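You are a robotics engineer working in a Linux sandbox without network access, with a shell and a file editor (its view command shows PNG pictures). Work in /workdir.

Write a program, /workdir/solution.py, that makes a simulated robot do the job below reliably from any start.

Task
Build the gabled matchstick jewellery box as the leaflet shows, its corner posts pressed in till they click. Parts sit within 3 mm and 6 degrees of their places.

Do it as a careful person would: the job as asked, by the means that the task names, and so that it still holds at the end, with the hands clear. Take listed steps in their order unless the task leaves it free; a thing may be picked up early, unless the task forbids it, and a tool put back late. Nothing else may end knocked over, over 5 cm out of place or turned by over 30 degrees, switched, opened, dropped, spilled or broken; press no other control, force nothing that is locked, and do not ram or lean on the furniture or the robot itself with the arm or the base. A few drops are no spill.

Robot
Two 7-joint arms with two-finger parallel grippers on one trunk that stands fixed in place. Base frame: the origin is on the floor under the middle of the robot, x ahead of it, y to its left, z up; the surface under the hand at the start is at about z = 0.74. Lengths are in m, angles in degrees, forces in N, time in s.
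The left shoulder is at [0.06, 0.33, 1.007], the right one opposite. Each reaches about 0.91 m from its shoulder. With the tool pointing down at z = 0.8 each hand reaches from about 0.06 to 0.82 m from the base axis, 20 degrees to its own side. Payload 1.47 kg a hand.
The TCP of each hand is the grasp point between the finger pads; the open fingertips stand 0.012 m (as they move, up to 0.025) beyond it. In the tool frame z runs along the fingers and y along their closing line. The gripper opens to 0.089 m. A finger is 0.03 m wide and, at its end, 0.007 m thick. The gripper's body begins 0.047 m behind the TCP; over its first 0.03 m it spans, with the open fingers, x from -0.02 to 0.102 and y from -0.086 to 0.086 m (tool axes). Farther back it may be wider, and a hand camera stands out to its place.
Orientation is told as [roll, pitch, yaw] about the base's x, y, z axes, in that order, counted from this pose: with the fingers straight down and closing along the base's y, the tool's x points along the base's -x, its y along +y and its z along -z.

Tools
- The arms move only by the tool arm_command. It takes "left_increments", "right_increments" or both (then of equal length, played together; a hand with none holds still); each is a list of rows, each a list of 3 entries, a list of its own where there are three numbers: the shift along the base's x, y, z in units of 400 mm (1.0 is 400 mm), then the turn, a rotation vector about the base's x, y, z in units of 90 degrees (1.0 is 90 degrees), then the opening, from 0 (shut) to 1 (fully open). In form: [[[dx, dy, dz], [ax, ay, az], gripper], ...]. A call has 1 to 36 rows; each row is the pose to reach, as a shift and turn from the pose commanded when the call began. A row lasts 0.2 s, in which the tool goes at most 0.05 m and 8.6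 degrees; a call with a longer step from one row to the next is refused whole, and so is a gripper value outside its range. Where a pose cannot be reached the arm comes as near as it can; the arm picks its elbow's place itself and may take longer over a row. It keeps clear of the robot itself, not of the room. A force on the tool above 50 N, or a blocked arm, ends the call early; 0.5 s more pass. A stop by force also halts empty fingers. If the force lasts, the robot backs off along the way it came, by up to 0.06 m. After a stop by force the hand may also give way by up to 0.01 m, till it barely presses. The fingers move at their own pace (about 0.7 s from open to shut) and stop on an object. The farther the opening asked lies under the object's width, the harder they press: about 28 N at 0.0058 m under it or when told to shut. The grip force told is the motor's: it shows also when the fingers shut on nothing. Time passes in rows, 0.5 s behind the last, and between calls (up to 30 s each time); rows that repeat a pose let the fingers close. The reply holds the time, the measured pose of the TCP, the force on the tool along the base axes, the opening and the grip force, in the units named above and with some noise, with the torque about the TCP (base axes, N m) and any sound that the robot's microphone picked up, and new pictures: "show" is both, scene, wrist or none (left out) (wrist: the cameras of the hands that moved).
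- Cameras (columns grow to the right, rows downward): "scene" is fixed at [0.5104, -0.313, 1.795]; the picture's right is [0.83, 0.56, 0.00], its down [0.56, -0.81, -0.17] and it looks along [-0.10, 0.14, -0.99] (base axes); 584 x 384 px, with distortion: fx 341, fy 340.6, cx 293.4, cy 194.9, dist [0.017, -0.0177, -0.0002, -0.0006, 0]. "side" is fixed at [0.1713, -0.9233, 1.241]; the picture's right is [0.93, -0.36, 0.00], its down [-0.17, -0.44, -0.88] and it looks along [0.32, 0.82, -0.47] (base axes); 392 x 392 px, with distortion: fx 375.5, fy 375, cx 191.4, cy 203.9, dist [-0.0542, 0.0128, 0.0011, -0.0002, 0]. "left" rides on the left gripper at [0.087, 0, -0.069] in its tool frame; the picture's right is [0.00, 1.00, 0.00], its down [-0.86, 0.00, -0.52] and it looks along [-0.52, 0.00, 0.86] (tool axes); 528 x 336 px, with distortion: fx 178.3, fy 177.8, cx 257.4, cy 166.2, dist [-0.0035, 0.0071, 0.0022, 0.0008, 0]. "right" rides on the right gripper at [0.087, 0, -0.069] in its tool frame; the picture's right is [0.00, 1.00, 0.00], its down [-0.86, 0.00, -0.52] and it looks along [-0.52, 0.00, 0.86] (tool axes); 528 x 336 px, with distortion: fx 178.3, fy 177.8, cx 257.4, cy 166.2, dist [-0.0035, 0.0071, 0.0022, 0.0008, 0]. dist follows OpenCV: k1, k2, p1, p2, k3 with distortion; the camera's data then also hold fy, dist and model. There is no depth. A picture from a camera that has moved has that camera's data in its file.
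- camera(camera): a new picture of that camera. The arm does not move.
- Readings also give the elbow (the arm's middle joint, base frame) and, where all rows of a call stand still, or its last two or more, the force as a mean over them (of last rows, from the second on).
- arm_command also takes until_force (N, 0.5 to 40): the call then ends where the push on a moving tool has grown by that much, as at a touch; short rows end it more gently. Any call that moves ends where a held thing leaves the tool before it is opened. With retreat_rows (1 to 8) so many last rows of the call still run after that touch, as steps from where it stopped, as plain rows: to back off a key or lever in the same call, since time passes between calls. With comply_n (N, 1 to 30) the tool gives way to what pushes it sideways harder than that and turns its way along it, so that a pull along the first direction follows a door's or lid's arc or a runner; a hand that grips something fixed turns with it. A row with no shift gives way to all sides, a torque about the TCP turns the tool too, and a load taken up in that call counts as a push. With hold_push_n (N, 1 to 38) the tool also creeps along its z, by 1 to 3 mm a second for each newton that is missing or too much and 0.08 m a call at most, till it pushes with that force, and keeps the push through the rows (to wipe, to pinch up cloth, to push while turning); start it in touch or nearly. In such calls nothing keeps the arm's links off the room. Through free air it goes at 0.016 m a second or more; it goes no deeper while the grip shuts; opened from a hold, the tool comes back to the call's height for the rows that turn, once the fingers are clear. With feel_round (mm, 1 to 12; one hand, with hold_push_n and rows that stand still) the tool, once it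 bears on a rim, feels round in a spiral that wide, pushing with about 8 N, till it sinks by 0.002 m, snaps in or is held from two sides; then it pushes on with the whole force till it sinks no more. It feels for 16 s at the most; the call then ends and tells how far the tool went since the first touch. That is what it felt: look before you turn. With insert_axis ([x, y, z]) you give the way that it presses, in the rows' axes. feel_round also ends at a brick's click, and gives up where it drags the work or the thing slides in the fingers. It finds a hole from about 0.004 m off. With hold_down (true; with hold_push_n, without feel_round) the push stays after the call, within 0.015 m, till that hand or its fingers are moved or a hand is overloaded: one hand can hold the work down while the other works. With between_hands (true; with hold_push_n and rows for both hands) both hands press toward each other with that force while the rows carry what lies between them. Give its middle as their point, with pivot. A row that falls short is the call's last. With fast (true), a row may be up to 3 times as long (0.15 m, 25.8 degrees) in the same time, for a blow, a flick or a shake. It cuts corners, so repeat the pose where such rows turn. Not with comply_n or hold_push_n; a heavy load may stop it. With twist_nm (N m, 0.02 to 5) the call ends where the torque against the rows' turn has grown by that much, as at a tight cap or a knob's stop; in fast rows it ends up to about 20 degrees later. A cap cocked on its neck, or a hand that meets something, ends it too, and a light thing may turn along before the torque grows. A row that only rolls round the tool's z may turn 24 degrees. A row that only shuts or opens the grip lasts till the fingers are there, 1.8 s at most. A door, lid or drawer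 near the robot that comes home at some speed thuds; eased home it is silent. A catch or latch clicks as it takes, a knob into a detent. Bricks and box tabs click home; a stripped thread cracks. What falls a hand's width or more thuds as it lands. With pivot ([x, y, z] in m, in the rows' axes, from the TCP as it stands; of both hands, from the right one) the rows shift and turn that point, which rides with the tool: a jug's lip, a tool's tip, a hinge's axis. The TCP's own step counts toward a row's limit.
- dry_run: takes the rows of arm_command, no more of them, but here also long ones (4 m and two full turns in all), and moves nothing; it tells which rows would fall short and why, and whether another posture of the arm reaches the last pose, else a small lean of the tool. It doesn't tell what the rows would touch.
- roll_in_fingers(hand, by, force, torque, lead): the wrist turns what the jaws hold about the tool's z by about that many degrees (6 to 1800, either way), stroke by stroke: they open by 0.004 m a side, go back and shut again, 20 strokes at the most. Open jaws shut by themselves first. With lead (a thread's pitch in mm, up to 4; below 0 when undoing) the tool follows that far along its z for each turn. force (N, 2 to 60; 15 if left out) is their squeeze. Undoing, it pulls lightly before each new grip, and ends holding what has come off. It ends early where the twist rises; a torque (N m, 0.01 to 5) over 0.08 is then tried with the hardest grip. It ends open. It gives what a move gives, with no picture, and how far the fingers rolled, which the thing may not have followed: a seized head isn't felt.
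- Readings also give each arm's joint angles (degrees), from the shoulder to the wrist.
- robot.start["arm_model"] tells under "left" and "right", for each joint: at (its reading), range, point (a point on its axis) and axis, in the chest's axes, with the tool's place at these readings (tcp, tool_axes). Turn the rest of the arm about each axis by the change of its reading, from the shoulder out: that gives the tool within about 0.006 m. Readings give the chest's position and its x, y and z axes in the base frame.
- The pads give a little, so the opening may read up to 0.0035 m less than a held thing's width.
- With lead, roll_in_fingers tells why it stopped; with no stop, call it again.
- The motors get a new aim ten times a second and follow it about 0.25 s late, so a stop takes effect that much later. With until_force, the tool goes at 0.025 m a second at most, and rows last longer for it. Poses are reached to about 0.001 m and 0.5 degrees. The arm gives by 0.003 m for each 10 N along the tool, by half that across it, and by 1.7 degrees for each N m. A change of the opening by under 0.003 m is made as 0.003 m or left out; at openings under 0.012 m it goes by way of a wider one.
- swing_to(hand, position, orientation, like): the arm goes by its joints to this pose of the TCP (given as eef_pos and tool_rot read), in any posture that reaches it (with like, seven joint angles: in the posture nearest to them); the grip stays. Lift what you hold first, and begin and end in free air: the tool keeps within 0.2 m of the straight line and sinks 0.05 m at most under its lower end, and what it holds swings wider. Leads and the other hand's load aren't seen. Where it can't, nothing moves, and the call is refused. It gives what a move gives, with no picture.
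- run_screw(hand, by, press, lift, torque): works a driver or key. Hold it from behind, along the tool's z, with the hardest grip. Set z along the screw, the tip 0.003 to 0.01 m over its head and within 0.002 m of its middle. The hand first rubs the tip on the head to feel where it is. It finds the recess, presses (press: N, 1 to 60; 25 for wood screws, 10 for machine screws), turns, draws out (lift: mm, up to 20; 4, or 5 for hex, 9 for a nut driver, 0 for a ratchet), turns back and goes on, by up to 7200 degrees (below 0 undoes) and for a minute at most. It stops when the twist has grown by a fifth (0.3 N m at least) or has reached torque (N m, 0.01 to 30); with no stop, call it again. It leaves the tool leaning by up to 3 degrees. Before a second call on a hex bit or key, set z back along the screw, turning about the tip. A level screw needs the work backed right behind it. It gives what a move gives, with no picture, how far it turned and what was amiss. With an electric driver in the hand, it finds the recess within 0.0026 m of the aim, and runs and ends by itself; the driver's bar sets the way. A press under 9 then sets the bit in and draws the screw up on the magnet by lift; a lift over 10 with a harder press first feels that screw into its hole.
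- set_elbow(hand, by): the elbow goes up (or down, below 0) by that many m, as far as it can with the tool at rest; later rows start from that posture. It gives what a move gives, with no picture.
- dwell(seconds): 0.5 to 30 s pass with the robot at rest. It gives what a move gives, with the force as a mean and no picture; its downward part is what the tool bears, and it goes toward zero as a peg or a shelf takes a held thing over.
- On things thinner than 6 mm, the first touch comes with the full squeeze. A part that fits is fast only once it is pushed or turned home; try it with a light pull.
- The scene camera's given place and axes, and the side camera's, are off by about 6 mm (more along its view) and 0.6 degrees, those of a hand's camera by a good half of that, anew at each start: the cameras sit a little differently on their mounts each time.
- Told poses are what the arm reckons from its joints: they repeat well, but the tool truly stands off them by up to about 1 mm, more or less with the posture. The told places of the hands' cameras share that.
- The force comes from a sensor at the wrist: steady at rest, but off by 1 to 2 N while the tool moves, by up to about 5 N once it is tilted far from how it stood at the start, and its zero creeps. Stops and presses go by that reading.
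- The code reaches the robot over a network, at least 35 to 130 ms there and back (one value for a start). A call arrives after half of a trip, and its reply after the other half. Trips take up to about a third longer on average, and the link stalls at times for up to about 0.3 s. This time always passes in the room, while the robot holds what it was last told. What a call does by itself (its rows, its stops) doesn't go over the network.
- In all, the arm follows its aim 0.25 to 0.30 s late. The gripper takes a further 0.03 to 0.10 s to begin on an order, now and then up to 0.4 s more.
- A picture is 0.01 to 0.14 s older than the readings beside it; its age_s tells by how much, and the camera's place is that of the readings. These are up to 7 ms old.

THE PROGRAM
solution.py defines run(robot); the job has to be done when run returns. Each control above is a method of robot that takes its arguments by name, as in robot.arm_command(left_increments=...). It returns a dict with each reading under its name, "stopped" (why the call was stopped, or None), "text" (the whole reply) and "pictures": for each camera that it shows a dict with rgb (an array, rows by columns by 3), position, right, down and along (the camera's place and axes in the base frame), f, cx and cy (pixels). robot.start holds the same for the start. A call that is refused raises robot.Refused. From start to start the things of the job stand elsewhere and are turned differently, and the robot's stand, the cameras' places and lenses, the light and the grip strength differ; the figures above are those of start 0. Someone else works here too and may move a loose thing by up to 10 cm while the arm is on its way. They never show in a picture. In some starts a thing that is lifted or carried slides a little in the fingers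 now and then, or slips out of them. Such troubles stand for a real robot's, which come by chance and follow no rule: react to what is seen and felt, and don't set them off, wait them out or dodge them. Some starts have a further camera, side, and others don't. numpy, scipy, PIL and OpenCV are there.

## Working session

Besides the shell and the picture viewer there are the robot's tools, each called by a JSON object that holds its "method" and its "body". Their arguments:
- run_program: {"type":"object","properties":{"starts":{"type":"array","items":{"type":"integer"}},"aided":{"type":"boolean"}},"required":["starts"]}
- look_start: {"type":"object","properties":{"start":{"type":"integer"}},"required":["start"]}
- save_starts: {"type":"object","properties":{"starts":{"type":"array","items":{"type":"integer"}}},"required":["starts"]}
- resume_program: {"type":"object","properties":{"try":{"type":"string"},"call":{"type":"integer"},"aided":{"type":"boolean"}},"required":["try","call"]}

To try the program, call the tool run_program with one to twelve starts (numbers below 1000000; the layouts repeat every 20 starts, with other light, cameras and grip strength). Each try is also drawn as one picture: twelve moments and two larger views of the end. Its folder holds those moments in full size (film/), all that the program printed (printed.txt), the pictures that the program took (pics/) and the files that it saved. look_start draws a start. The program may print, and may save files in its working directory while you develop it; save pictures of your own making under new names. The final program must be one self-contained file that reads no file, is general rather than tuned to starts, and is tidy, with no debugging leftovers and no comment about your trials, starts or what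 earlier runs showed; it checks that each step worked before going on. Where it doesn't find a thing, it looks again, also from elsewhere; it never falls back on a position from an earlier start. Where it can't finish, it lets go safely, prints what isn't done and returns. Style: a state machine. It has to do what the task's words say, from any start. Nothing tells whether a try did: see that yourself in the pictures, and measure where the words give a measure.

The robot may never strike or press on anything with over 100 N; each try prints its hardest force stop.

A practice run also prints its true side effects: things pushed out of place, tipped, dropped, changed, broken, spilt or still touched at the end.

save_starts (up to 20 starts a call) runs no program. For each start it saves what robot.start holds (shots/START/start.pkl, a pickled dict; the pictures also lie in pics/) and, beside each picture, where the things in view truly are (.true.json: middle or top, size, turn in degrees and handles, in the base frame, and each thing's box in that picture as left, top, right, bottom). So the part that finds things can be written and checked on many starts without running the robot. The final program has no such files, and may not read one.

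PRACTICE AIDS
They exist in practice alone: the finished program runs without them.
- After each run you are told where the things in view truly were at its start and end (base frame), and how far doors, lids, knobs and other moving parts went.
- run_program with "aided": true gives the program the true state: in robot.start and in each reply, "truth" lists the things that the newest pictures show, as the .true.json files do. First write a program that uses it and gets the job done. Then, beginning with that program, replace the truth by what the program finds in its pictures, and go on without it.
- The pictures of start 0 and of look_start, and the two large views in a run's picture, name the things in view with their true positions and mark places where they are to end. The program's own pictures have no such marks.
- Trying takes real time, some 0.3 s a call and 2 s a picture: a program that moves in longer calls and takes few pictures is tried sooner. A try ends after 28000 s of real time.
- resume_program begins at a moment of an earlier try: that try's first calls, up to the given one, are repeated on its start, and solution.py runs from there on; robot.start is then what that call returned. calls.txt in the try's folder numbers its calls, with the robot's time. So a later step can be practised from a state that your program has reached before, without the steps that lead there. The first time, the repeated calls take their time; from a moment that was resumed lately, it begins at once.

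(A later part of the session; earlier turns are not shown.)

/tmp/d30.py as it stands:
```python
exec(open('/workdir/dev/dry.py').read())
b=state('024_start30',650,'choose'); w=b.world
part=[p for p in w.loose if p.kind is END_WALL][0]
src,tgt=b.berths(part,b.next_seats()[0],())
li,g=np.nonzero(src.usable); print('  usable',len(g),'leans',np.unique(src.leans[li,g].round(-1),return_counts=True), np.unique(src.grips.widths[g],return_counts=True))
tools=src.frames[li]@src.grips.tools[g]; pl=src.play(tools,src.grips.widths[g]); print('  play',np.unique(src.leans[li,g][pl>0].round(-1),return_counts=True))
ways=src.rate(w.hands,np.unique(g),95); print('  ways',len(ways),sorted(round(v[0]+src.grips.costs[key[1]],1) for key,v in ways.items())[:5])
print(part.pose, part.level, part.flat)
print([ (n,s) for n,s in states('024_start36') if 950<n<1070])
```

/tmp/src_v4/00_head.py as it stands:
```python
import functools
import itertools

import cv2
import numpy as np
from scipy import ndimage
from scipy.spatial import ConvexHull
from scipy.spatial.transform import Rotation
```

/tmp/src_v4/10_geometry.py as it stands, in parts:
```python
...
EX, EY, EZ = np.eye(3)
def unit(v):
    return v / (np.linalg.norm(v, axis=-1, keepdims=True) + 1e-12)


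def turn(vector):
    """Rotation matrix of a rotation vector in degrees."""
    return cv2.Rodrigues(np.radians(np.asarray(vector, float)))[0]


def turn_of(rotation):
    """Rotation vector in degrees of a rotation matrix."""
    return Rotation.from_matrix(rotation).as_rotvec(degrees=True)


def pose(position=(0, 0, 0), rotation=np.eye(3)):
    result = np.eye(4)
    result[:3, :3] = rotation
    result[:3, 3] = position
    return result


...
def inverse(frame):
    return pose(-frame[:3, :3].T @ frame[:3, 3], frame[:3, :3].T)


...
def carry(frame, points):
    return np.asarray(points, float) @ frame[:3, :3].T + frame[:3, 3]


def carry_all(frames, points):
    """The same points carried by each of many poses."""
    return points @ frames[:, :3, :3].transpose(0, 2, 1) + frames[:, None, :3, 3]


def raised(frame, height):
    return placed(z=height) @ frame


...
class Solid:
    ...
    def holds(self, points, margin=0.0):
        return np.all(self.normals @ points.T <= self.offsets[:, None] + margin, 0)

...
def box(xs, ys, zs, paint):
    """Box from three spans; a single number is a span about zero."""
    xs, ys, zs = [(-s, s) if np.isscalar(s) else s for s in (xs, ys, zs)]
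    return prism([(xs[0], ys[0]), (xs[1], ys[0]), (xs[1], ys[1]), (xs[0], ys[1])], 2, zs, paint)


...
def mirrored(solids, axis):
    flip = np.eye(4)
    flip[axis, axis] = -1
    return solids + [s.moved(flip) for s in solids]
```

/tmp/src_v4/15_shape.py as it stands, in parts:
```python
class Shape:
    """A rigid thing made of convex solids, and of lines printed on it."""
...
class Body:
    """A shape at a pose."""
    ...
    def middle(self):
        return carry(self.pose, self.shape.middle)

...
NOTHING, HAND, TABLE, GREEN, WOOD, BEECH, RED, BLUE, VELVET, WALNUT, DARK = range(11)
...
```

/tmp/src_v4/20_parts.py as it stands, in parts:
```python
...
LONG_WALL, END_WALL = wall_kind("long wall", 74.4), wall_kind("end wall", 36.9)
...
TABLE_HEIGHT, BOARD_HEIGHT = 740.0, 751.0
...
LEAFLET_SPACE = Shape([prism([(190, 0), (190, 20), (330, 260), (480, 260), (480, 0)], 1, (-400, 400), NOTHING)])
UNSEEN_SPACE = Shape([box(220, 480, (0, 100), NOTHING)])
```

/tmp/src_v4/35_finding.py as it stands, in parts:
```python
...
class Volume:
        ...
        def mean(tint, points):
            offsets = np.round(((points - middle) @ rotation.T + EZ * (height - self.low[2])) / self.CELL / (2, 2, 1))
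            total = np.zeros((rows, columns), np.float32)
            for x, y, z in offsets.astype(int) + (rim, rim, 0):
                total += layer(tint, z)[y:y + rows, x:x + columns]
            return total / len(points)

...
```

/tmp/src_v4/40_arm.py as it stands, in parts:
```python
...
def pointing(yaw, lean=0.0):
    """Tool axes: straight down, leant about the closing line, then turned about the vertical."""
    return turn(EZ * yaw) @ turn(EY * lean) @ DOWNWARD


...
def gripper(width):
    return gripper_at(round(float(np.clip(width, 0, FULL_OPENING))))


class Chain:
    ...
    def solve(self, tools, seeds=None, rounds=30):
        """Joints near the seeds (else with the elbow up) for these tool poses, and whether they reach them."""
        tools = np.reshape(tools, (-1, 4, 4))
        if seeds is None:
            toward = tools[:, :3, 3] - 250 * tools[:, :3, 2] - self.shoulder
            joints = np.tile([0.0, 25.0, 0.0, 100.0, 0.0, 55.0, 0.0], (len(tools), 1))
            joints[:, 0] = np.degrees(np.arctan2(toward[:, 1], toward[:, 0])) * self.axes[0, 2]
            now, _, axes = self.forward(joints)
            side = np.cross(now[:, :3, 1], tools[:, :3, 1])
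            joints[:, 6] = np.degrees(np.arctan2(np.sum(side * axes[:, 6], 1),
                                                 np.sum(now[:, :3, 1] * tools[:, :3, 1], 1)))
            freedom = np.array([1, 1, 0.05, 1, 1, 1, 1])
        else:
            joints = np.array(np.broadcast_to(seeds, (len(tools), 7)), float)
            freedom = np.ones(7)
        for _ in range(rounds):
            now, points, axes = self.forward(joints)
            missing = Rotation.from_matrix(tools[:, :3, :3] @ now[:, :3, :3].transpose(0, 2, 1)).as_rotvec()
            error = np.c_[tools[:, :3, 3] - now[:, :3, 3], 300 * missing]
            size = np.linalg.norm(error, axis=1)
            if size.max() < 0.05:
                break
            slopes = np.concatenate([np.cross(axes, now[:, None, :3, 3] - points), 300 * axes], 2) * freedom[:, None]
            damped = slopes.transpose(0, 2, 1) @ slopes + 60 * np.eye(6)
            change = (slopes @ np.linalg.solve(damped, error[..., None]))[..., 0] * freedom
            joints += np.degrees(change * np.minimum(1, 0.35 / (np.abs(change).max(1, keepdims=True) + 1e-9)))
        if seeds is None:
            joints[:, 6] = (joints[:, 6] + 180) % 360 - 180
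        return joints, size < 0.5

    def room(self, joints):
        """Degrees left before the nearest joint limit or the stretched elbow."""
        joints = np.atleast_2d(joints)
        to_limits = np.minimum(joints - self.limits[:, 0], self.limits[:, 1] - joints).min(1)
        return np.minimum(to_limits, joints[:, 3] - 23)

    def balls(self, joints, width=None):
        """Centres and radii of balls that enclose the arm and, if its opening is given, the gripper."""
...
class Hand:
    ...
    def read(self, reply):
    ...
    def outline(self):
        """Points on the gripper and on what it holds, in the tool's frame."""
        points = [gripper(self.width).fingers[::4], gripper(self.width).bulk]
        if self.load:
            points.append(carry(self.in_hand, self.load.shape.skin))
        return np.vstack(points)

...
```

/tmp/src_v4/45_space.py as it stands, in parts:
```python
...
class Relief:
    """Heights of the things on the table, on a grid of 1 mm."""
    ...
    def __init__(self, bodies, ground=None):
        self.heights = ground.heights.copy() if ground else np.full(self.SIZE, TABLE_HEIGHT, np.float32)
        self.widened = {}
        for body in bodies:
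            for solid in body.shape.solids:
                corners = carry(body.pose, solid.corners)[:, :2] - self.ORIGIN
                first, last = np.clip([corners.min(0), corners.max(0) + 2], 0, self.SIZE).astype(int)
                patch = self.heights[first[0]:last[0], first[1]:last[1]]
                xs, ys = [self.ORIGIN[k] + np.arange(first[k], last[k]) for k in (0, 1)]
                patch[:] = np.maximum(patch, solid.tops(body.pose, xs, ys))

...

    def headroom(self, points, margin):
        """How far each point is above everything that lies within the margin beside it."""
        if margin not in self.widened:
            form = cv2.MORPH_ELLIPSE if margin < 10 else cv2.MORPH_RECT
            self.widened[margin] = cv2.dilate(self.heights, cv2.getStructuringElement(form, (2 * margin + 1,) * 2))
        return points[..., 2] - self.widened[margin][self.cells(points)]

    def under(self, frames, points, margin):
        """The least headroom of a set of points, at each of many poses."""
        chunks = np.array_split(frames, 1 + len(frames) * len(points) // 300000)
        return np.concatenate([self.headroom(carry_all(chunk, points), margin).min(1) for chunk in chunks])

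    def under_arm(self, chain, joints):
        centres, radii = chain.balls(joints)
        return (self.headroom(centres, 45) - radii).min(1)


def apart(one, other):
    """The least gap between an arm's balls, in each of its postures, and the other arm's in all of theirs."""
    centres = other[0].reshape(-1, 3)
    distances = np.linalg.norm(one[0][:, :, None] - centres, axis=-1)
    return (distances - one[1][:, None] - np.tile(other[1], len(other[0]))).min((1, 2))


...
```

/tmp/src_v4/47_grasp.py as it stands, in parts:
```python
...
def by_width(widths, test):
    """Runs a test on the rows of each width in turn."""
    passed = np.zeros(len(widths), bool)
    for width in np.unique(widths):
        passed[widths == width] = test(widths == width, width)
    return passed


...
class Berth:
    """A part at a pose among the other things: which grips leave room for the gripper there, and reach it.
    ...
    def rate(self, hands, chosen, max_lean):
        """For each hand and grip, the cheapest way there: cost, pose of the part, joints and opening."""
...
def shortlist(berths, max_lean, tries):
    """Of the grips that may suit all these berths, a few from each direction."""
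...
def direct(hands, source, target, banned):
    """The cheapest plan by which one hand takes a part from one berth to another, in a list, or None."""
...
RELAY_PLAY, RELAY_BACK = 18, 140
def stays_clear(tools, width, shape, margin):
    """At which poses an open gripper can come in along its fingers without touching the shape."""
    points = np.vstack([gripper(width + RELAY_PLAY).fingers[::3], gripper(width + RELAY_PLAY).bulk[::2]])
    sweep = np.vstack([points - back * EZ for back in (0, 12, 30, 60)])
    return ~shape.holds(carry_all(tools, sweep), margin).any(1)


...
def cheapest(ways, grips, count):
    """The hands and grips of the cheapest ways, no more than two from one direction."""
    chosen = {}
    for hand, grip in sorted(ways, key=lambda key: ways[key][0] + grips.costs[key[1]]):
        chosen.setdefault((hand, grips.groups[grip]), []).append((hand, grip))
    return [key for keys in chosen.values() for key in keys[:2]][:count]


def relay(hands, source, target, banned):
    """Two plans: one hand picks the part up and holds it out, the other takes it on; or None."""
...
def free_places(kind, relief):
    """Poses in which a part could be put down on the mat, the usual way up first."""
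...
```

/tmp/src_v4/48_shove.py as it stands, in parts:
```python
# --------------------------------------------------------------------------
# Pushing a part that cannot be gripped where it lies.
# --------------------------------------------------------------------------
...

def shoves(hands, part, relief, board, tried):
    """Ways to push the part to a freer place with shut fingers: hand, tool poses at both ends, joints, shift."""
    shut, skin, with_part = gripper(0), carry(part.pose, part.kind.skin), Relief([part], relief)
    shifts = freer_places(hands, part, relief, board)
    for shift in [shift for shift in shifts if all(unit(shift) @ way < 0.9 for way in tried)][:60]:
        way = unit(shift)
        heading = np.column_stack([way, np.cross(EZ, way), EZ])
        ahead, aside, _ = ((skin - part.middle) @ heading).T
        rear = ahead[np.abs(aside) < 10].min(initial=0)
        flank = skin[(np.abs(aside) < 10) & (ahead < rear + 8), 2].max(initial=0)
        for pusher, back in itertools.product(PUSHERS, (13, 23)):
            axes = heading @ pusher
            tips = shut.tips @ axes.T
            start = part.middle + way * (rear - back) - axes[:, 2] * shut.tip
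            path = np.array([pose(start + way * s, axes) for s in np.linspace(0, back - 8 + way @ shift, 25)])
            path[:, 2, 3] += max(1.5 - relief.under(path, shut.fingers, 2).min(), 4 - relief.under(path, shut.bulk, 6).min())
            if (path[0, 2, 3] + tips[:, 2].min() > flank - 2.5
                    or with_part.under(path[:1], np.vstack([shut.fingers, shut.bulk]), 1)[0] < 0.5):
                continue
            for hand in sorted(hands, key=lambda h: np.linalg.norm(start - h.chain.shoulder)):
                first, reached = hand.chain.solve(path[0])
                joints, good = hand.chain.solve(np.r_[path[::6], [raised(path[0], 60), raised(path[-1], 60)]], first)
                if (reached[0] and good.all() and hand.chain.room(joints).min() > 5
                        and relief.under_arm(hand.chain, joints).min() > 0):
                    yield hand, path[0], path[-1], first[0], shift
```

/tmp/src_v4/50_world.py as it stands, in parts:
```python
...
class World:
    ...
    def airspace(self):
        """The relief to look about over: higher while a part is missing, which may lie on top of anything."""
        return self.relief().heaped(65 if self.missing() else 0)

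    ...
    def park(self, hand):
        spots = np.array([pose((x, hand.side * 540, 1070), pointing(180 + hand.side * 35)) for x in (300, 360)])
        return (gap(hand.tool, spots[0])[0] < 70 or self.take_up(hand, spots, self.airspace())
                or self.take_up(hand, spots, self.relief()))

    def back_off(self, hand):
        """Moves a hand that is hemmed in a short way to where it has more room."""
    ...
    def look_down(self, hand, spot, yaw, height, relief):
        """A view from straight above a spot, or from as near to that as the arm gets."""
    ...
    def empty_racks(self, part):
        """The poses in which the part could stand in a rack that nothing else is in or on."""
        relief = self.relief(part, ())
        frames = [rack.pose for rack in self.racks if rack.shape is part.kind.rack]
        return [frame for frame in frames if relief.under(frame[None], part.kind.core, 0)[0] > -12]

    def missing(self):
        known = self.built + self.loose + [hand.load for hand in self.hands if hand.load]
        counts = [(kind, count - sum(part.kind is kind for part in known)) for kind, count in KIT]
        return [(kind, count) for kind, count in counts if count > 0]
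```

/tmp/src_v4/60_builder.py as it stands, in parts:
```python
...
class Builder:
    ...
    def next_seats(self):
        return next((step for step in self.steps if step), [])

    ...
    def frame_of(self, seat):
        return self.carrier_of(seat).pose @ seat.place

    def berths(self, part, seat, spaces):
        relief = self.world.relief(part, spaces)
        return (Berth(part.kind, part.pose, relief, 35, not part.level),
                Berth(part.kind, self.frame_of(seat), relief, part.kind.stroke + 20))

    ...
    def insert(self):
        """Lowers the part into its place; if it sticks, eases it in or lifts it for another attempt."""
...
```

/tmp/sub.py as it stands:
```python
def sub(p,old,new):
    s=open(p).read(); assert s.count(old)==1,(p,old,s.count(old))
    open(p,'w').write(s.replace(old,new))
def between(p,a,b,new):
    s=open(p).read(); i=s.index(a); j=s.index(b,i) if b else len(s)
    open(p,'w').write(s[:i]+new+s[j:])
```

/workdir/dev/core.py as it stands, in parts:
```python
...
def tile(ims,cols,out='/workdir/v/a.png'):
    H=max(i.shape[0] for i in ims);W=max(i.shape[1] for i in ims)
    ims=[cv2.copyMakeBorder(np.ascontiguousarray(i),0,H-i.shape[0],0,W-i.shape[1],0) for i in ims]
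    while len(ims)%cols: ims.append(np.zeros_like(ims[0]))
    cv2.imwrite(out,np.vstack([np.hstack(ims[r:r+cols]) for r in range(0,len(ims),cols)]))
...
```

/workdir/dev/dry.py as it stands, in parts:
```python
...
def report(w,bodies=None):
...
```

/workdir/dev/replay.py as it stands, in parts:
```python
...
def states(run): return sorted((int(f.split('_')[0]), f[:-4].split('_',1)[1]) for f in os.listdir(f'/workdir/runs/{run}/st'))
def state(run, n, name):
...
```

```bash
cd /workdir && cat >> /tmp/d30.py <<'EOF'
hands=w.hands; source,target=src,tgt
kind, grips = source.kind, source.grips
here, there = [berth.rate(hands, shortlist([berth], 60, 6), 60) for berth in (source, target)]
print(len(here),len(there), {h.name for h,_ in here}, {h.name for h,_ in there})
takers = [(hand, grip) for hand, grip in cheapest(there, grips, 120) if stays_clear(grips.tools[grip][None], grips.widths[grip], kind, 0)[0]]
print('takers',len(takers), [(h.name, grips.groups[g]) for h,g in takers][:60])
for giver, first in cheapest(here, grips, 40):
    seconds = np.array([grip for hand, grip in takers if hand is not giver], int)
    grip, width = grips.tools[first], grips.widths[first]
    print(giver.name, grips.groups[first], grip[:3,3], len(seconds), stays_clear(grip[None], width, kind, 0))
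    for like in kind.likes:
        tools = inverse(grip) @ like @ grips.tools[seconds]
        print('  ',by_width(grips.widths[seconds], lambda rows, other: stays_clear(tools[rows], other, gripper(width + RELAY_PLAY / 2), 6)).sum())
print(b.next_seats(), b.frame_of(b.next_seats()[0])[:3,3])
EOF
python /tmp/d30.py
cat > /tmp/d36.py <<'EOF'
exec(open('/workdir/dev/dry.py').read())
b=state('024_start36',952,'inspect'); w=b.world
print(b.spot,[ (h.name,h.tool[:3,3]) for h in w.hands])
relief=w.airspace(); spot=b.spot; spot = spot - EZ * max(w.relief().headroom(spot, 12) - 15, 0); print(spot, [np.linalg.norm(spot-h.chain.shoulder) for h in w.hands], [h.chain.shoulder for h in w.hands])
w.picture=lambda c: 1
hand=w.hands[1]
toward = spot - hand.chain.shoulder
yaw = np.degrees(np.arctan2(toward[1], toward[0]))
for x, y in ((0, 70), (-80, 0), (0, -70)):
    print(w.look_down(hand, spot + turn(EZ * yaw) @ (x, y, 0), 180 + yaw, 160, relief), carry(hand.tool,hand.camera[:3,3]))
EOF
python /tmp/d36.py
```

```text
  usable 80 leans (array([0.]), array([80])) (array([74.6]), array([80]))
  play (array([0.]), array([36]))
  ways 36 [np.float64(9.7), np.float64(9.7), np.float64(9.7), np.float64(9.7), np.float64(10.2)]
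[[  0.48   0.04   0.87 628.45]
 [  0.88  -0.02  -0.48 191.78]
 [ -0.     1.    -0.04 755.5 ]
 [  0.     0.     0.     1.  ]] True False
[(952, 'inspect'), (968, 'choose'), (968, 'inspect'), (968, 'shove'), (983, 'choose'), (983, 'shove'), (991, 'inspect'), (1007, 'choose'), (1007, 'shove'), (1018, 'inspect'), (1031, 'choose'), (1031, 'inspect'), (1031, 'shove'), (1043, 'choose'), (1043, 'shove'), (1051, 'inspect')]
12 694 {'left'} {'left', 'right'}
takers 120 [('right', np.int64(181)), ('right', np.int64(181)), ('right', np.int64(-181)), ('right', np.int64(-181)), ('left', np.int64(-181)), ('left', np.int64(-181)), ('left', np.int64(181)), ('left', np.int64(181)), ('right', np.int64(-191)), ('right', np.int64(-191)), ('right', np.int64(171)), ('right', np.int64(171)), ('left', np.int64(191)), ('left', np.int64(191)), ('left', np.int64(-191)), ('left', np.int64(-191)), ('left', np.int64(171)), ('left', np.int64(171)), ('left', np.int64(-171)), ('left', np.int64(-171)), ('right', np.int64(-171)), ('right', np.int64(-171)), ('right', np.int64(191)), ('right', np.int64(191)), ('left', np.int64(201)), ('left', np.int64(201)), ('left', np.int64(-201)), ('left', np.int64(-201)), ('right', np.int64(201)), ('right', np.int64(201)), ('right', np.int64(-201)), ('right', np.int64(-201)), ('left', np.int64(161)), ('left', np.int64(161)), ('left', np.int64(-161)), ('left', np.int64(-161)), ('right', np.int64(161)), ('right', np.int64(161)), ('right', np.int64(-161)), ('right', np.int64(-161)), ('left', np.int64(1181)), ('left', np.int64(1181)), ('left', np.int64(819)), ('left', np.int64(819)), ('right', np.int64(1181)), ('right', np.int64(1181)), ('right', np.int64(819)), ('right', np.int64(819)), ('right', np.int64(1171)), ('right', np.int64(1171)), ('right', np.int64(809)), ('right',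 np.int64(809)), ('left', np.int64(1191)), ('left', np.int64(1191)), ('left', np.int64(809)), ('left', np.int64(809)), ('left', np.int64(1171)), ('left', np.int64(1171)), ('left', np.int64(829)), ('left', np.int64(829))]
left 5271 [ 0.   16.29 37.  ] 60 [ True]
   0
   0
   0
   0
left 5271 [-6.   16.29 37.  ] 60 [ True]
   0
   0
   0
   0
left 4909 [ -0.   -16.29  37.  ] 60 [ True]
   0
   0
   0
   0
left 4909 [ -6.   -16.29  37.  ] 60 [ True]
   0
   0
   0
   0
left 4729 [ 0.   16.29 37.  ] 60 [ True]
   0
   0
   0
   0
left 4729 [ 6.   16.29 37.  ] 60 [ True]
   0
   0
   0
   0
left 5091 [ -0.   -16.29  37.  ] 60 [ True]
   0
   0
   0
   0
left 5091 [  6.   -16.29  37.  ] 60 [ True]
   0
   0
   0
   0
[<__main__.Seat object at 0x7fd0d09b6650>] [619.44 -56.22 767.07]
[ 626.12 -211.23  757.92] [('left', array([ 299.3,  540. , 1070.3])), ('right', array([ 634.7, -110.6,  807.2]))]
[ 626.12 -211.23  757.92] [np.float64(822.0404504721461), np.float64(629.7567499943676)] [array([  59.77,  330.02, 1007.  ]), array([  60.03, -329.98, 1007.  ])]
None [658.77 -24.1  872.9 ]
None [658.77 -24.1  872.9 ]
None [658.77 -24.1  872.9 ]
```

```bash
cd /workdir && cat >> /tmp/d36.py <<'EOF'
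print('missing',w.missing())
print(w.park(hand)); report(w)
for x, y in ((0, 70), (-80, 0), (0, -70)):
    print(w.look_down(hand, spot + turn(EZ * yaw) @ (x, y, 0), 180 + yaw, 160, relief), carry(hand.tool,hand.camera[:3,3]))
b=state('024_start36',952,'inspect'); w=b.world; hand=w.hands[1]
relief=w.airspace(); print(hand.joints, hand.chain.limits.T, relief.under(hand.tool[None],hand.outline(),12))
for h in (0,50,100,150,200,250):
    q,ok=hand.chain.solve(raised(hand.tool,h),hand.joints); print(h,q,ok,hand.chain.room(q),relief.under_arm(hand.chain,q))
print('--- 22')
b=state('024_start22',508,'inspect'); w=b.world; hand=w.hands[0]
print(hand.tool, hand.joints, hand.chain.room(hand.joints), hand.chain.solve(hand.tool,hand.joints))
w.back_off(hand); report(w)
print([ (n,s) for n,s in states('024_start22') if 495<n<530])
for n in (514,520,526):
    b=state('024_start22',n,'survey'); h=b.world.hands[0]; print(h.tool[:3,3],h.joints, b.world.hands[1].tool[:3,3])
EOF
python /tmp/d36.py | tail -n +6;  sed -n '500,520p' runs/024_start22/calls.txt
cat > /tmp/d30b.py <<'EOF'
exec(open('/workdir/dev/dry.py').read())
b=state('024_start30',650,'choose'); w=b.world
part=[p for p in w.loose if p.kind is END_WALL][0]; hands=w.hands
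source,target=b.berths(part,b.next_seats()[0],())
for frame in itertools.chain(w.empty_racks(part), free_places(part.kind, source.around)):
    stop = Berth(part.kind, frame, source.around, 35)
    t=time.time(); print(carry(frame,part.kind.middle), frame[:3,0], bool(direct(hands, source, stop, ())), bool(direct(hands, stop,target, ())), bool(relay(hands, stop, target, ())), time.time()-t)
EOF
python /tmp/d30b.py
```

```text
missing [(<__main__.Kind object at 0x7f591f2ba150>, 1)]
True
right glide [ 635. -110.  807.] -> [ 635. -111.  883.] dq [-0. -2.  0. -9.  0. 11.  1.] clear 42 at 0; arm 101 at 0
right swing [ 635. -111.  883.] -> [ 552. -414. 1048.] dq [-29. -44.  -1.  42.  -3.  -8.  33.] clear 117 at 0; arm 154 at 0
right swing [ 552. -414. 1048.] -> [ 300. -540. 1070.] dq [-29. -44.  -1.  42.  -3.  -8.  33.] clear 271 at 0; arm 177 at 19
1 [ 611.75 -142.72 1047.92]
1 [ 469.52 -244.08  957.92]
1 [ 640.49 -279.74  957.92]
[ 17.5  58.    1.7  53.6   5.1  87.5 -72.6] [[-175. -116. -175.   -3. -175.  -95. -175.]
 [ 175.  118.  175.  181.  175.  178.  175.]] [-126.36]
0 [[ 17.47  58.04   1.7   53.57   5.12  87.54 -72.59]] [ True] [30.57] [-98.53]
50 [[ 17.42  56.08   1.78  48.87   5.11  94.16 -71.95]] [ True] [25.87] [-48.53]
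100 [[ 17.41  57.16   1.94  38.81   5.11 103.11 -71.06]] [ True] [15.81] [1.47]
150 [[ 16.33  59.98   6.98  25.93   1.27 113.05 -68.94]] [False] [2.93] [61.2]
200 [[ 15.77  54.11   7.9   29.32   0.97 115.26 -68.13]] [False] [6.32] [112.]
250 [[ 15.7   53.15   9.64  23.39  -0.01 119.96 -67.15]] [False] [0.39] [112.]
--- 22
[[ -0.    -1.     0.01 773.2 ]
 [ -0.94  -0.    -0.34 248.4 ]
 [  0.34  -0.01  -0.94 909.3 ]
 [  0.     0.     0.     1.  ]] [ -0.7  69.9   3.2  19.3  16.9  90.1 -89.5] [-3.7] (array([[ -0.71,  69.86,   3.2 ,  19.44,  16.89,  90.  , -89.52]]), array([ True]))
right swing [ 300. -540. 1070.] -> [ 503. -424. 1038.] dq [ 23.  27.   0. -19.  13.  -6. -50.] clear 261 at 59; arm 177 at 3
right swing [ 503. -424. 1038.] -> [ 622. -193.  949.] dq [ 23.  27.   0. -19.  13.  -6. -50.] clear 164 at 59; arm 177 at 5
right glide [ 622. -193.  949.] -> [ 622. -193.  974.] dq [-0. -1. -0. -3. -0.  3.  1.] clear 164 at 0; arm 177 at 10
right swing [ 622. -193.  974.] -> [ 528. -230. 1003.] dq [  3. -30.  -0.  34. -13. -18.  53.] clear 189 at 0; arm 177 at 38
right swing [ 528. -230. 1003.] -> [ 420. -254.  939.] dq [  4. -27.   0.  40. -12. -27.  52.] clear 170 at 59; arm 177 at 10
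right glide [ 420. -254.  939.] -> [ 420. -254.  859.] dq [ -0.  14.   0.   6.  -0. -20.   0.] clear 90 at 59; arm 177 at 55
right glide [ 420. -254.  859.] -> [ 420. -254.  939.] dq [  0. -14.  -0.  -6.   0.  20.  -0.] clear 90 at 0; arm 177 at 0
right swing [ 420. -254.  939.] -> [ 591. -290.  884.] dq [ -6.  41.  -1. -28.  11. -12. -18.] clear 104 at 59; arm 177 at 5
right glide [ 591. -290.  884.] -> [ 591. -290.  859.] dq [-0.  3.  1.  1.  2. -4. -2.] clear 79 at 59; arm 177 at 11
[(497, 'grasp'), (500, 'carry'), (501, 'recover'), (505, 'recover'), (508, 'inspect'), (512, 'recover'), (514, 'survey'), (518, 'recover'), (520, 'survey'), (525, 'recover'), (527, 'survey')]
[773.1 248.6 909. ] [ -0.8  69.5   3.2  20.   16.9  89.8 -89.6] [ 257.5 -582.6 1074.5]
[773.  248.9 909.3] [ -0.8  69.4   3.3  20.2  16.8  89.8 -89.7] [ 217.5 -624.2 1079.9]
500 690.0 s arm_command
501 691.4 s arm_command
502 692.5 s dwell
503 693.5 s dwell
504 694.7 s arm_command
505 696.3 s arm_command
506 697.3 s dwell
507 698.4 s dwell
508 700.2 s arm_command
509 705.9 s arm_command
510 709.2 s arm_command
511 711.9 s swing_to
512 715.1 s arm_command
513 716.2 s dwell
514 717.2 s dwell
515 720.2 s arm_command
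516 722.2 s swing_to
517 724.6 s arm_command
518 727.8 s arm_command
519 728.9 s dwell
520 729.9 s dwell
[584.79 349.29 788.34] [-0.01  1.   -0.  ] False True True 4.173156976699829
[584.51 238.87 788.39] [-0.01  1.    0.  ] False True True 4.386178016662598
[ 450.  -120.   753.5] [1. 0. 0.] False False True 2.210779905319214
[ 450.  -120.   753.5] [0. 1. 0.] True False False 2.0056536197662354
[ 450.  -120.   753.5] [-1.  0.  0.] False False True 2.2642717361450195
[ 450.  -120.   753.5] [-0. -1.  0.] True False False 1.9330227375030518Traceback (most recent call last):
  File "/tmp/d36.py", line 25, in <module>
    b=state('024_start22',n,'survey'); h=b.world.hands[0]; print(h.tool[:3,3],h.joints, b.world.hands[1].tool[:3,3])
  File "<string>", line 18, in state
FileNotFoundError: [Errno 2] No such file or directory: '/workdir/runs/024_start22/st/526_survey.pkl'
```

```bash
cd /workdir && cat > /tmp/d22.py <<'EOF'
exec(open('/workdir/dev/dry.py').read())
b=state('024_start22',508,'inspect'); self=w=b.world; hand=w.hands[0]
other, relief, options = self.other(hand), self.relief(spaces=()), []
obstacle = other.chain.balls(other.joints, other.width)
for way in itertools.product((-1, 0, 1), (-1, 0, 1), (0.1, 1)):
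    tools = np.array([pose(unit(np.array(way)) * length) @ hand.tool for length in range(0, 61, 10)])
    joints, good = hand.chain.solve(tools, hand.joints)
    rooms = np.array([relief.under(tools, hand.outline(), 6), relief.under_arm(hand.chain, joints) + 20,
                      apart(hand.chain.balls(joints, hand.width), obstacle), 3 * hand.chain.room(joints)])
    if way[0]<0: print(way, good.astype(int), rooms[0], rooms[3])
EOF
python /tmp/d22.py; grep -n "#50[89]\|#51[0-9]" runs/024_start22/log.txt | head
```

```text
(-1, -1, 0.1) [1 1 1 1 1 1 1] [119.2  119.91 120.46 119.65 120.35 117.04 105.46] [ -10.16  -51.54  -71.8   -87.33 -100.35 -111.76 -122.  ]
(-1, -1, 1) [1 1 1 1 1 1 1] [119.2  124.98 130.6  134.85 140.62 146.4  148.16] [-10.16 -42.33 -58.46 -70.69 -80.81 -89.56 -97.3 ]
(-1, 0, 0.1) [1 1 1 1 1 1 1] [119.2  120.2  119.52 120.52 105.17  97.96  90.75] [ -10.16  -60.62  -84.93 -103.7  -119.58 -133.61 -146.34]
(-1, 0, 1) [1 1 1 1 1 1 1] [119.2  126.28 133.19 138.74 145.81 144.75 143.62] [ -10.16  -46.33  -64.24  -77.87  -89.21  -99.05 -107.82]
(-1, 1, 0.1) [1 1 1 1 1 1 1] [119.2  119.91 120.46 119.65 120.35 112.92 105.42] [ -10.16  -51.01  -71.03  -86.35  -99.2  -110.44 -120.51]
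(-1, 1, 1) [1 1 1 1 1 1 1] [119.2  124.98 130.6  134.85 140.62 146.4  144.03] [-10.16 -41.79 -57.65 -69.64 -79.55 -88.07 -95.59]
215:#508 1371s inspect 
217:#512 1393s recover 
218:#514 1394s survey 
220:#518 1412s recover 
```

```bash
cd /workdir && cat /tmp/sub.py && cat dev/dropsim.py && ls dev/rests
```

```text
def sub(p,old,new):
    s=open(p).read(); assert s.count(old)==1,(p,old,s.count(old))
    open(p,'w').write(s.replace(old,new))
def between(p,a,b,new):
    s=open(p).read(); i=s.index(a); j=s.index(b,i) if b else len(s)
    open(p,'w').write(s[:i]+new+s[j:])
# offline drops: dropsim.py RUN N kind...   -> dev/rests/RUN_kind.pkl (list of (index of loose part, pose))
exec(open('/workdir/dev/replay.py').read())
KINDS={k.name.replace(' ','_'):k for k,_ in KIT}
def lean(t): return np.degrees(np.arccos(-t[2,2].clip(-1,1)))
def advance_to(b,kind,extra=0):
    w=b.world
    for step in b.steps:
        mine=any(s.kind is kind for s in step)
        for s in list(step)[:extra] if mine else list(step):
            if mine and sum(p.kind is kind for p in w.loose)<2 and s.kind is kind: continue
            p=[p for p in w.loose if p.kind is s.kind][-1]; w.loose.remove(p); p.pose=b.frame_of(s); p.seat=s; w.built.append(p); step.remove(s)
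        if mine: return
def world_at(run,kind,extra):
    n=[s for s in states(run) if s[1]=='choose'][0][0]
    b=state(run,n,'choose'); advance_to(b,kind,extra)
    for p in b.world.loose: p.vague=False
    return b
class Field:
    def __init__(s,bodies,centre):
        s.low=np.r_[centre[:2]-230,725.]; n=np.array([460,460,220])
        occ=np.zeros(n,bool)
        for body in bodies:
            for so in body.shape.solids:
                m=so.moved(body.pose)
                a=np.clip(np.floor(m.corners.min(0)-s.low),0,n).astype(int); e=np.clip(np.ceil(m.corners.max(0)-s.low)+1,0,n).astype(int)
                if (e<=a).any(): continue
                for z in range(a[2],e[2]):
                    P=np.stack(np.meshgrid(np.arange(a[0],e[0]),np.arange(a[1],e[1]),[z],indexing='ij'),-1)[:,:,0]+s.low+0.5
                    occ[a[0]:e[0],a[1]:e[1],z]|=m.holds(P,0.1)
        s.g=ndimage.gaussian_filter(occ.astype(np.float32),0.9); s.n=n
    def depth(s,P):
        idx=(P-s.low-0.5); near=np.clip(np.round(idx).astype(int),0,s.n-1)
        c=np.flatnonzero(s.g[near[:,0],near[:,1],near[:,2]]>0.2)
        if not len(c): return c,None,None
        I=idx[c]; off=np.vstack([np.zeros(3),np.eye(3)*0.7,-np.eye(3)*0.7])
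        v=ndimage.map_coordinates(s.g,(I[None]+off[:,None]).reshape(-1,3).T,order=1,mode='nearest').reshape(7,-1)
        k=v[0]>0.5
        return c[k],(v[0][k]-0.5)*2.4,unit((v[4:]-v[1:4]).T[k]+1e-6*EZ)
def fall(kind,frame,v,w,field):
    pts=np.vstack([s.skin(3.5) for s in kind.solids]); inner=np.zeros(len(pts),bool)
    for s in kind.solids: inner|=s.holds(pts,-0.3)
    pts=pts[~inner]; com=kind.core.mean(0); pts=pts-com; c=kind.core-com
    I=np.eye(3)*(c**2).sum(1).mean()*1.3-c.T@c/len(c)*1.3; Ii=np.linalg.inv(I)
    x=carry(frame,com); R=frame[:3,:3].copy(); dt=0.001; calm=0
    for step in range(2500):
        v=v-EZ*9810*dt; r=pts@R.T
        ids,pen,nrm=field.depth(x+r)
        if len(ids):
            if len(ids)>8:
                q=r[ids]; sel=np.unique(np.r_[q.argmax(0),q.argmin(0),pen.argmax(),(q@(1,1,0)).argmax(),(q@(1,1,0)).argmin(),(q@(1,-1,0)).argmax(),(q@(1,-1,0)).argmin()])
                ids,pen,nrm=ids[sel],pen[sel],nrm[sel]
            W=R@Ii@R.T; q=r[ids]
            S=np.cross(q[:,None],-np.eye(3)[None])   # S[k]@a = q x a
            J=np.concatenate([np.tile(np.eye(3),(len(q),1,1)),-S],2).reshape(-1,6)
            Mi=np.zeros((6,6)); Mi[:3,:3]=np.eye(3); Mi[3:,3:]=W
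            u=np.r_[v,w]; lam=np.zeros((len(q),3)); A=J@Mi@J.T
            step_=1/np.abs(A).sum(1).reshape(-1,3).max(1)[:,None]*1.5
            bias=nrm*np.minimum(np.maximum(pen-0.15,0)*60,40)[:,None]; u0=(J@u).reshape(-1,3)
            for _ in range(14):
                lam=lam-step_*(u0+(A@lam.ravel()).reshape(-1,3)-bias)
                ln=np.maximum((lam*nrm).sum(1),0); lt=lam-(lam*nrm).sum(1)[:,None]*nrm
                lam=nrm*ln[:,None]+lt*np.minimum(1,0.55*ln/(np.linalg.norm(lt,axis=1)+1e-9))[:,None]
            u=u+Mi@J.T@lam.ravel(); v,w=u[:3],u[3:]*0.998
        x=x+v*dt; R=turn(np.degrees(w*dt))@R
        if x[2]<700: return None
        calm=calm+1 if np.linalg.norm(v)<6 and np.linalg.norm(w)<0.25 else 0
        if calm>60: break
    return trued(pose(x-R@com,R))
if __name__=='__main__' and 'dropsim' in sys.argv[0]:
    os.makedirs('/workdir/dev/rests',exist_ok=True)
    run,N=sys.argv[1],int(sys.argv[2]); rng=np.random.default_rng(1)
    for name in sys.argv[3:]:
        kind=KINDS[name]; out=[]
        for extra in ((0,) if kind in (LID,RIDGE) else (0,1)):
            b=world_at(run,kind,extra); w=b.world
            cands=[i for i,p in enumerate(w.loose) if p.kind is kind][:2]
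            for i in cands:
                part=w.loose[i]; seat=[s for s in b.next_seats() if s.kind is kind][0]; goal=b.frame_of(seat)
                field=Field([o for o in w.scene if o is not part],part.middle+unit((goal[:3,3]-part.middle)*(1,1,0))*50); rel=w.relief(part,()).heaped(0,781)
                d=(carry(goal,kind.middle)-part.middle)*(1,1,0)
                for _ in range(N):
                    s=rng.exponential(70)+3; lift=26-rel.under(part.pose[None],kind.skin,12)[0]
                    if s<lift: shift,v=EZ*s+np.r_[rng.normal(size=2)*0.7,0],EZ*rng.uniform(0,150)
                    else:
                        h=min(s-lift,np.linalg.norm(d))
                        fr=np.array([pose(unit(d)*t)@part.pose for t in np.linspace(0,min(h+40,np.linalg.norm(d)),20)])
                        shift=unit(d)*h+EZ*max(lift,(22-rel.under(fr,kind.skin,12)).max()); v=unit(d)*rng.uniform(30,250)
                    m=part.middle; f0=pose(m+shift)@pose(rotation=turn(rng.normal(size=3)*(1.5,1.5,1+0.15*max(s-lift,0))))@pose(-m)@part.pose
                    t=time.time(); f=fall(kind,f0,v,rng.normal(size=3)*0.5,field)
                    out.append((extra,i,f))
                    print(name,extra,i,'from',shift.round(),'->','FLOOR' if f is None else '%s up %s'%((carry(f,kind.middle)-m*(1,1,0)).round(),f[2,:3]),'%.1fs'%(time.time()-t),flush=True)
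        pickle.dump(out,open(f'/workdir/dev/rests/{run}_{name}.pkl','wb'))
020_start2_cushion.pkl
020_start2_dish.pkl
020_start2_end_wall.pkl
020_start2_finial.pkl
020_start2_gable.pkl
020_start2_lid.pkl
020_start2_long_wall.pkl
020_start2_post.pkl
020_start2_ridge.pkl
020_start2_roof_panel.pkl
021_start19_cushion.pkl
021_start19_dish.pkl
021_start19_end_wall.pkl
021_start19_finial.pkl
021_start19_gable.pkl
021_start19_lid.pkl
021_start19_long_wall.pkl
021_start19_post.pkl
021_start19_ridge.pkl
021_start19_roof_panel.pkl
```

```bash
cd /workdir && python - <<'EOF'
exec(open('/tmp/sub.py').read())
sub('src/00_head.py',"from scipy import ndimage\n","from scipy import ndimage, sparse\n")
sub('src/40_arm.py',"""            joints = np.array(np.broadcast_to(seeds, (len(tools), 7)), float)
""","""            joints = np.array(np.broadcast_to(seeds, (len(tools), 7)), float)
            joints[:, 3] = np.maximum(joints[:, 3], 26)
""")
sub('src/20_parts.py',"UNSEEN_SPACE =","""OFF_TABLE = Shape([box((-400, -195), 800, (-11, 20), NOTHING),
                   *mirrored([box(400, (590, 800), (-11, 20), NOTHING)], 1)])
UNSEEN_SPACE =""")
between('src/48_shove.py',"# Pushing a part that","def shoves",'''# Moving a part that cannot be gripped where it lies.
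# --------------------------------------------------------------------------

PUSHERS = [turn(lean) @ pointing(yaw) for lean in (EY * 0, EY * -20, EX * 20, EX * -20, EY * 20, EY * -40)
           for yaw in (90, 270, 0, 180)]
LONGEST_DRAG = 32


def comfort(hands, relief, points):
    """How free, and how easy to reach, a part lies whose points are at each of these places."""
    flat = np.maximum(*[relief.room(np.abs(relief.heights - level) < 0.5) for level in (TABLE_HEIGHT, BOARD_HEIGHT)])
    open_air = relief.room(relief.heights < BOARD_HEIGHT + 35)
    cells = relief.cells(points)
    reach = np.min([np.linalg.norm((points.mean(1) - hand.chain.shoulder)[:, :2], axis=1) for hand in hands], 0)
    return (2 * np.minimum(flat[cells] / 20, 1).mean(1) + np.minimum(open_air[cells].min(1) / 80, 1)
            - np.maximum(reach - 560, 0) / 80)


def sliding_way(hands, part, relief, board, tried):
    """Small level moves, each from where the part lies, that take it round the things to a better place."""
    def sunk(ground, margin):
        """For each turn and shift, how many points of the underside would lie in something."""
        heights = np.pad(ground.widened(margin), 600, constant_values=np.inf)
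        counts = np.zeros(states.shape[:-1], np.int16)
        for count, spin in zip(counts, states[:, 0, 0, 0]):
            points = underside @ turn(EZ * spin).T + part.middle
            for x, y, z in zip(*np.add(ground.cells(points), 600 + states[0, 0, 0, 1:, None].astype(int)), points[:, 2]):
                count += heights[x::4, y::4][:count.shape[0], :count.shape[1]] > z + 2.5
        return counts

    def moves(chosen):
        spins = Rotation.from_euler("z", chosen[:, :1], degrees=True).as_matrix()
        return np.array([pose(part.middle + (x, y, 0) - spin @ part.middle, spin) for (_, x, y), spin in zip(chosen, spins)])

    skin = carry(part.pose, part.kind.skin)
    skin = skin[np.argsort(skin[:, 2])]
    underside = skin[np.unique(skin[:, :2] // 6, axis=0, return_index=True)[1]] - part.middle
    states = np.moveaxis(np.mgrid[-90:91:7.5, -360:101:4, -440:441:4], 0, -1)
    here = ~states.any(-1)
    relief = Relief([Body(OFF_TABLE, board.pose)], relief)
    wary = Relief([Body(LEAFLET_SPACE, board.pose)], relief)
    caught = sunk(relief, 0)
    free = caught <= caught[here] + 1
    toil = 1 + 3 * caught + 12 * sunk(wary, 4) / np.sqrt(len(underside)) / 5
    for way in tried:
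        toil += 30 * (np.linalg.norm(states[..., 1:] - 20 * way[:2], axis=-1) < 16)
    index = np.where(free, np.cumsum(free).reshape(free.shape) - 1, -1)
    links = [(sheets[:-1].ravel(), sheets[1:].ravel(), np.full(sheets[1:].size, weight))
             for sheets, weight in ((index, 6), (index.swapaxes(0, 1), 1), (index.swapaxes(0, 2), 1))]
    links = np.hstack(links)
    one, two, weight = links[:, (links[:2] >= 0).all(0)]
    states, toil = states[free], toil[free]
    graph = sparse.csr_matrix((weight * (toil[one] + toil[two]), (one, two)), shape=(len(states),) * 2)
    costs, before = sparse.csgraph.dijkstra(graph, False, index[here][0], True)
    goals = np.flatnonzero(np.isfinite(costs) & ~(states % (15, 12, 12)).any(1) & (np.linalg.norm(states, axis=1) > 20))
    if not len(goals):
        return None
    points = carry_all(moves(states[goals]), carry(part.pose, part.kind.core[:80]))
    path = [goals[np.argmax(comfort(hands, wary, points) - np.sqrt(costs[goals]) / 30)]]
    while before[path[0]] >= 0:
        path.insert(0, before[path[0]])
    return moves(np.vstack([np.zeros(3), ndimage.uniform_filter1d(states[path], 3, 0, mode="nearest")[1:]]))


def drags(hands, part, relief, board, tried):
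    """Ways to slide a broad part by two fingertips on its face: hand, tool poses on the way, joints, opening."""
    size = part.kind.high - part.kind.low
    thin, across, along = np.argsort(size)
    normal = part.pose[:3, thin] * np.sign(part.pose[2, thin])
    moves = sliding_way(hands, part, relief, board, tried) if normal[2] > 0.88 and size[across] > 50 else None
    if moves is None:
        return []
    alone, options = Relief([part]), []
    lines = [(along, opening, share) for opening in (80, 50) for share in (0, 0.25, -0.25)]
    lines += [(across, opening, share) for opening in (50, 20) for share in (0, 0.25, -0.25, 0.38, -0.38)]
    for (axis, opening, share), flip, lean in itertools.product(lines, (1, -1), (0, 20, -20, 40, -40)):
        shape, closing = gripper(opening), part.pose[:3, axis] * flip
        axes = np.column_stack([np.cross(normal, closing), closing, -normal]) @ turn(EY * lean)
        tips = shape.tips @ axes.T
        tips = tips[tips @ normal < (tips @ normal).min() + 1]
        tool = pose(part.middle + part.pose[:3, along] * share * size[along] - tips.mean(0), axes)
        tool = raised(tool, -alone.under(tool[None], np.vstack([shape.fingers, shape.tips]), 0)[0])
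        if part.kind.holds(carry(inverse(part.pose), tool[:3, 3] + tips - 2 * normal)).mean() < 0.7:
            continue
        tools = moves[:LONGEST_DRAG] @ tool
        clear = (relief.under(tools, shape.fingers[::2], 2) > 0) & (relief.under(tools, shape.bulk, 6) > 10)
        for hand in hands if clear[:4].all() else ():
            first, reached = hand.chain.solve(tool)
            joints, good = hand.chain.solve(np.r_[[raised(tool, 50)], tools], first, 12)
            good &= reached & (hand.chain.room(joints) > 5) & (relief.under_arm(hand.chain, joints) > 0)
            count = np.argmin(np.r_[good & np.r_[True, clear], False]) - 1
            if count > 3:
                merit = count / len(tools) + opening / 500 - abs(lean) / 200 - abs(share) / 3
                options.append((merit, hand, tools[:count], first[0], opening))
    return [option[1:] for option in sorted(options, key=lambda option: -option[0])]


def freer_places(hands, part, relief, board):
    """Straight level shifts along which the part runs free and stays on the table; those that end best come first."""
    core = carry(part.pose, part.kind.core)
    relief = Relief([Body(OFF_TABLE, board.pose)], relief)
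    shifts = np.array([np.outer(range(0, 230, 15), turn(EZ * heading) @ EX) for heading in range(0, 360, 15)])
    sunk = np.mean(relief.headroom(core + shifts[:, :, None], 0) < -2.5, -1)
    shifts = shifts[:, 1:][np.logical_and.accumulate(sunk[:, 1:] <= sunk[:, :1] + 0.02, 1)]
    return shifts[np.argsort(np.linalg.norm(shifts, axis=1) / 400 - comfort(hands, relief, core + shifts[:, None]))]


''')
sub('src/45_space.py','''    def headroom(self, points, margin):
        """How far each point is above everything that lies within the margin beside it."""
        if margin not in self.widened:
            form = cv2.MORPH_ELLIPSE if margin < 10 else cv2.MORPH_RECT
            self.widened[margin] = cv2.dilate(self.heights, cv2.getStructuringElement(form, (2 * margin + 1,) * 2))
        return points[..., 2] - self.widened[margin][self.cells(points)]
''','''    def widened(self, margin):
        if margin not in self.grown:
            form = cv2.MORPH_ELLIPSE if margin < 10 else cv2.MORPH_RECT
            self.grown[margin] = cv2.dilate(self.heights, cv2.getStructuringElement(form, (2 * margin + 1,) * 2))
        return self.grown[margin]

    def headroom(self, points, margin):
        """How far each point is above everything that lies within the margin beside it."""
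        return points[..., 2] - self.widened(margin)[self.cells(points)]
''')
sub('src/45_space.py',"self.widened = {}","self.grown = {}")
EOF
cat > /tmp/dd.py <<'EOF'
exec(open('/workdir/dev/dry.py').read())
def plot(w,part,moves,tools=None):
    rel=w.relief(part,()); im=np.clip((rel.heights-735)*5,0,255).astype(np.uint8); im=cv2.cvtColor(im,cv2.COLOR_GRAY2BGR)
    P=carry(part.pose,part.kind.corners)
    for k,m in enumerate(moves):
        if k%5==0 or k==len(moves)-1:
            q=(carry(m,P)[:,:2]-Relief.ORIGIN)[:,::-1].astype(np.int32)
            cv2.polylines(im,[cv2.convexHull(q)],True,(0,0,255) if k==0 else (0,255,255) if tools is not None and k<len(tools) else (0,200,0),1)
    c=(part.middle[:2]-Relief.ORIGIN).astype(int)
    return im[::-1,::-1][max(1000-c[0]-150,0):1000-c[0]+400,max(1500-c[1]-380,0):1500-c[1]+380]
if __name__=='__main__' and 'dd.py' in sys.argv[0]:
  ims=[]
  for run,n in (('024_start30',628),('024_start30',650),('024_start36',940),('024_start36',1043),('024_start38',528),('024_start38',558)):
    b=state(run,n,'shove'); w=b.world; part=b.stuck[0]; rel=w.relief(part,())
    t=time.time(); mv=sliding_way(w.hands,part,rel,w.board,[]); t1=time.time()-t
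    t=time.time(); ds=drags(w.hands,part,rel,w.board,[])
    print(run,n,'way',None if mv is None else (len(mv),(carry(mv[-1],part.middle)-part.middle).round(),turn_of(mv[-1][:3,:3])),'%.1fs %.1fs'%(t1,time.time()-t),len(ds),[(d[0].name,len(d[1]),d[3],d[1][0,:3,2].round(2).tolist()) for d in ds[:2]])
    if mv is not None: ims.append(plot(w,part,mv,ds[0][1] if ds else None))
  tile(ims,2)
EOF
python /tmp/dd.py
```

```text
024_start30 628 way (64, array([-216.,  -11.,    0.]), array([ 0.,  0., 30.])) 0.6s 1.0s 19 [('left', 32, 50, [0.07, 0.16, -0.98]), ('left', 32, 50, [-0.13, -0.13, -0.98])]
024_start30 650 way (137, array([-72., 312.,   0.]), array([ 0. ,  0. , 27.5])) 0.4s 0.9s 19 [('left', 32, 50, [-0.04, 0.02, -1.0]), ('left', 32, 50, [-0.2, -0.28, -0.94])]
024_start36 940 way (67, array([-107., -156.,    0.]), array([0., 0., 0.])) 0.8s 1.3s 14 [('right', 32, 80, [-0.31, 0.05, -0.95]), ('right', 32, 50, [-0.31, 0.05, -0.95])]
024_start36 1043 way (67, array([ -95., -168.,    0.]), array([0., 0., 0.])) 0.8s 0.0s 0 []
024_start38 528 way (124, array([-143.,  348.,    0.]), array([0., 0., 0.])) 0.6s 3.3s 22 [('left', 32, 80, [0.15, 0.01, -0.99]), ('left', 32, 80, [0.15, 0.01, -0.99])]
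024_start38 558 way (111, array([-155.,  276.,    0.]), array([0., 0., 0.])) 0.6s 3.0s 89 [('left', 32, 80, [-0.0, -0.0, -1.0]), ('left', 32, 50, [-0.0, -0.0, -1.0])]
```

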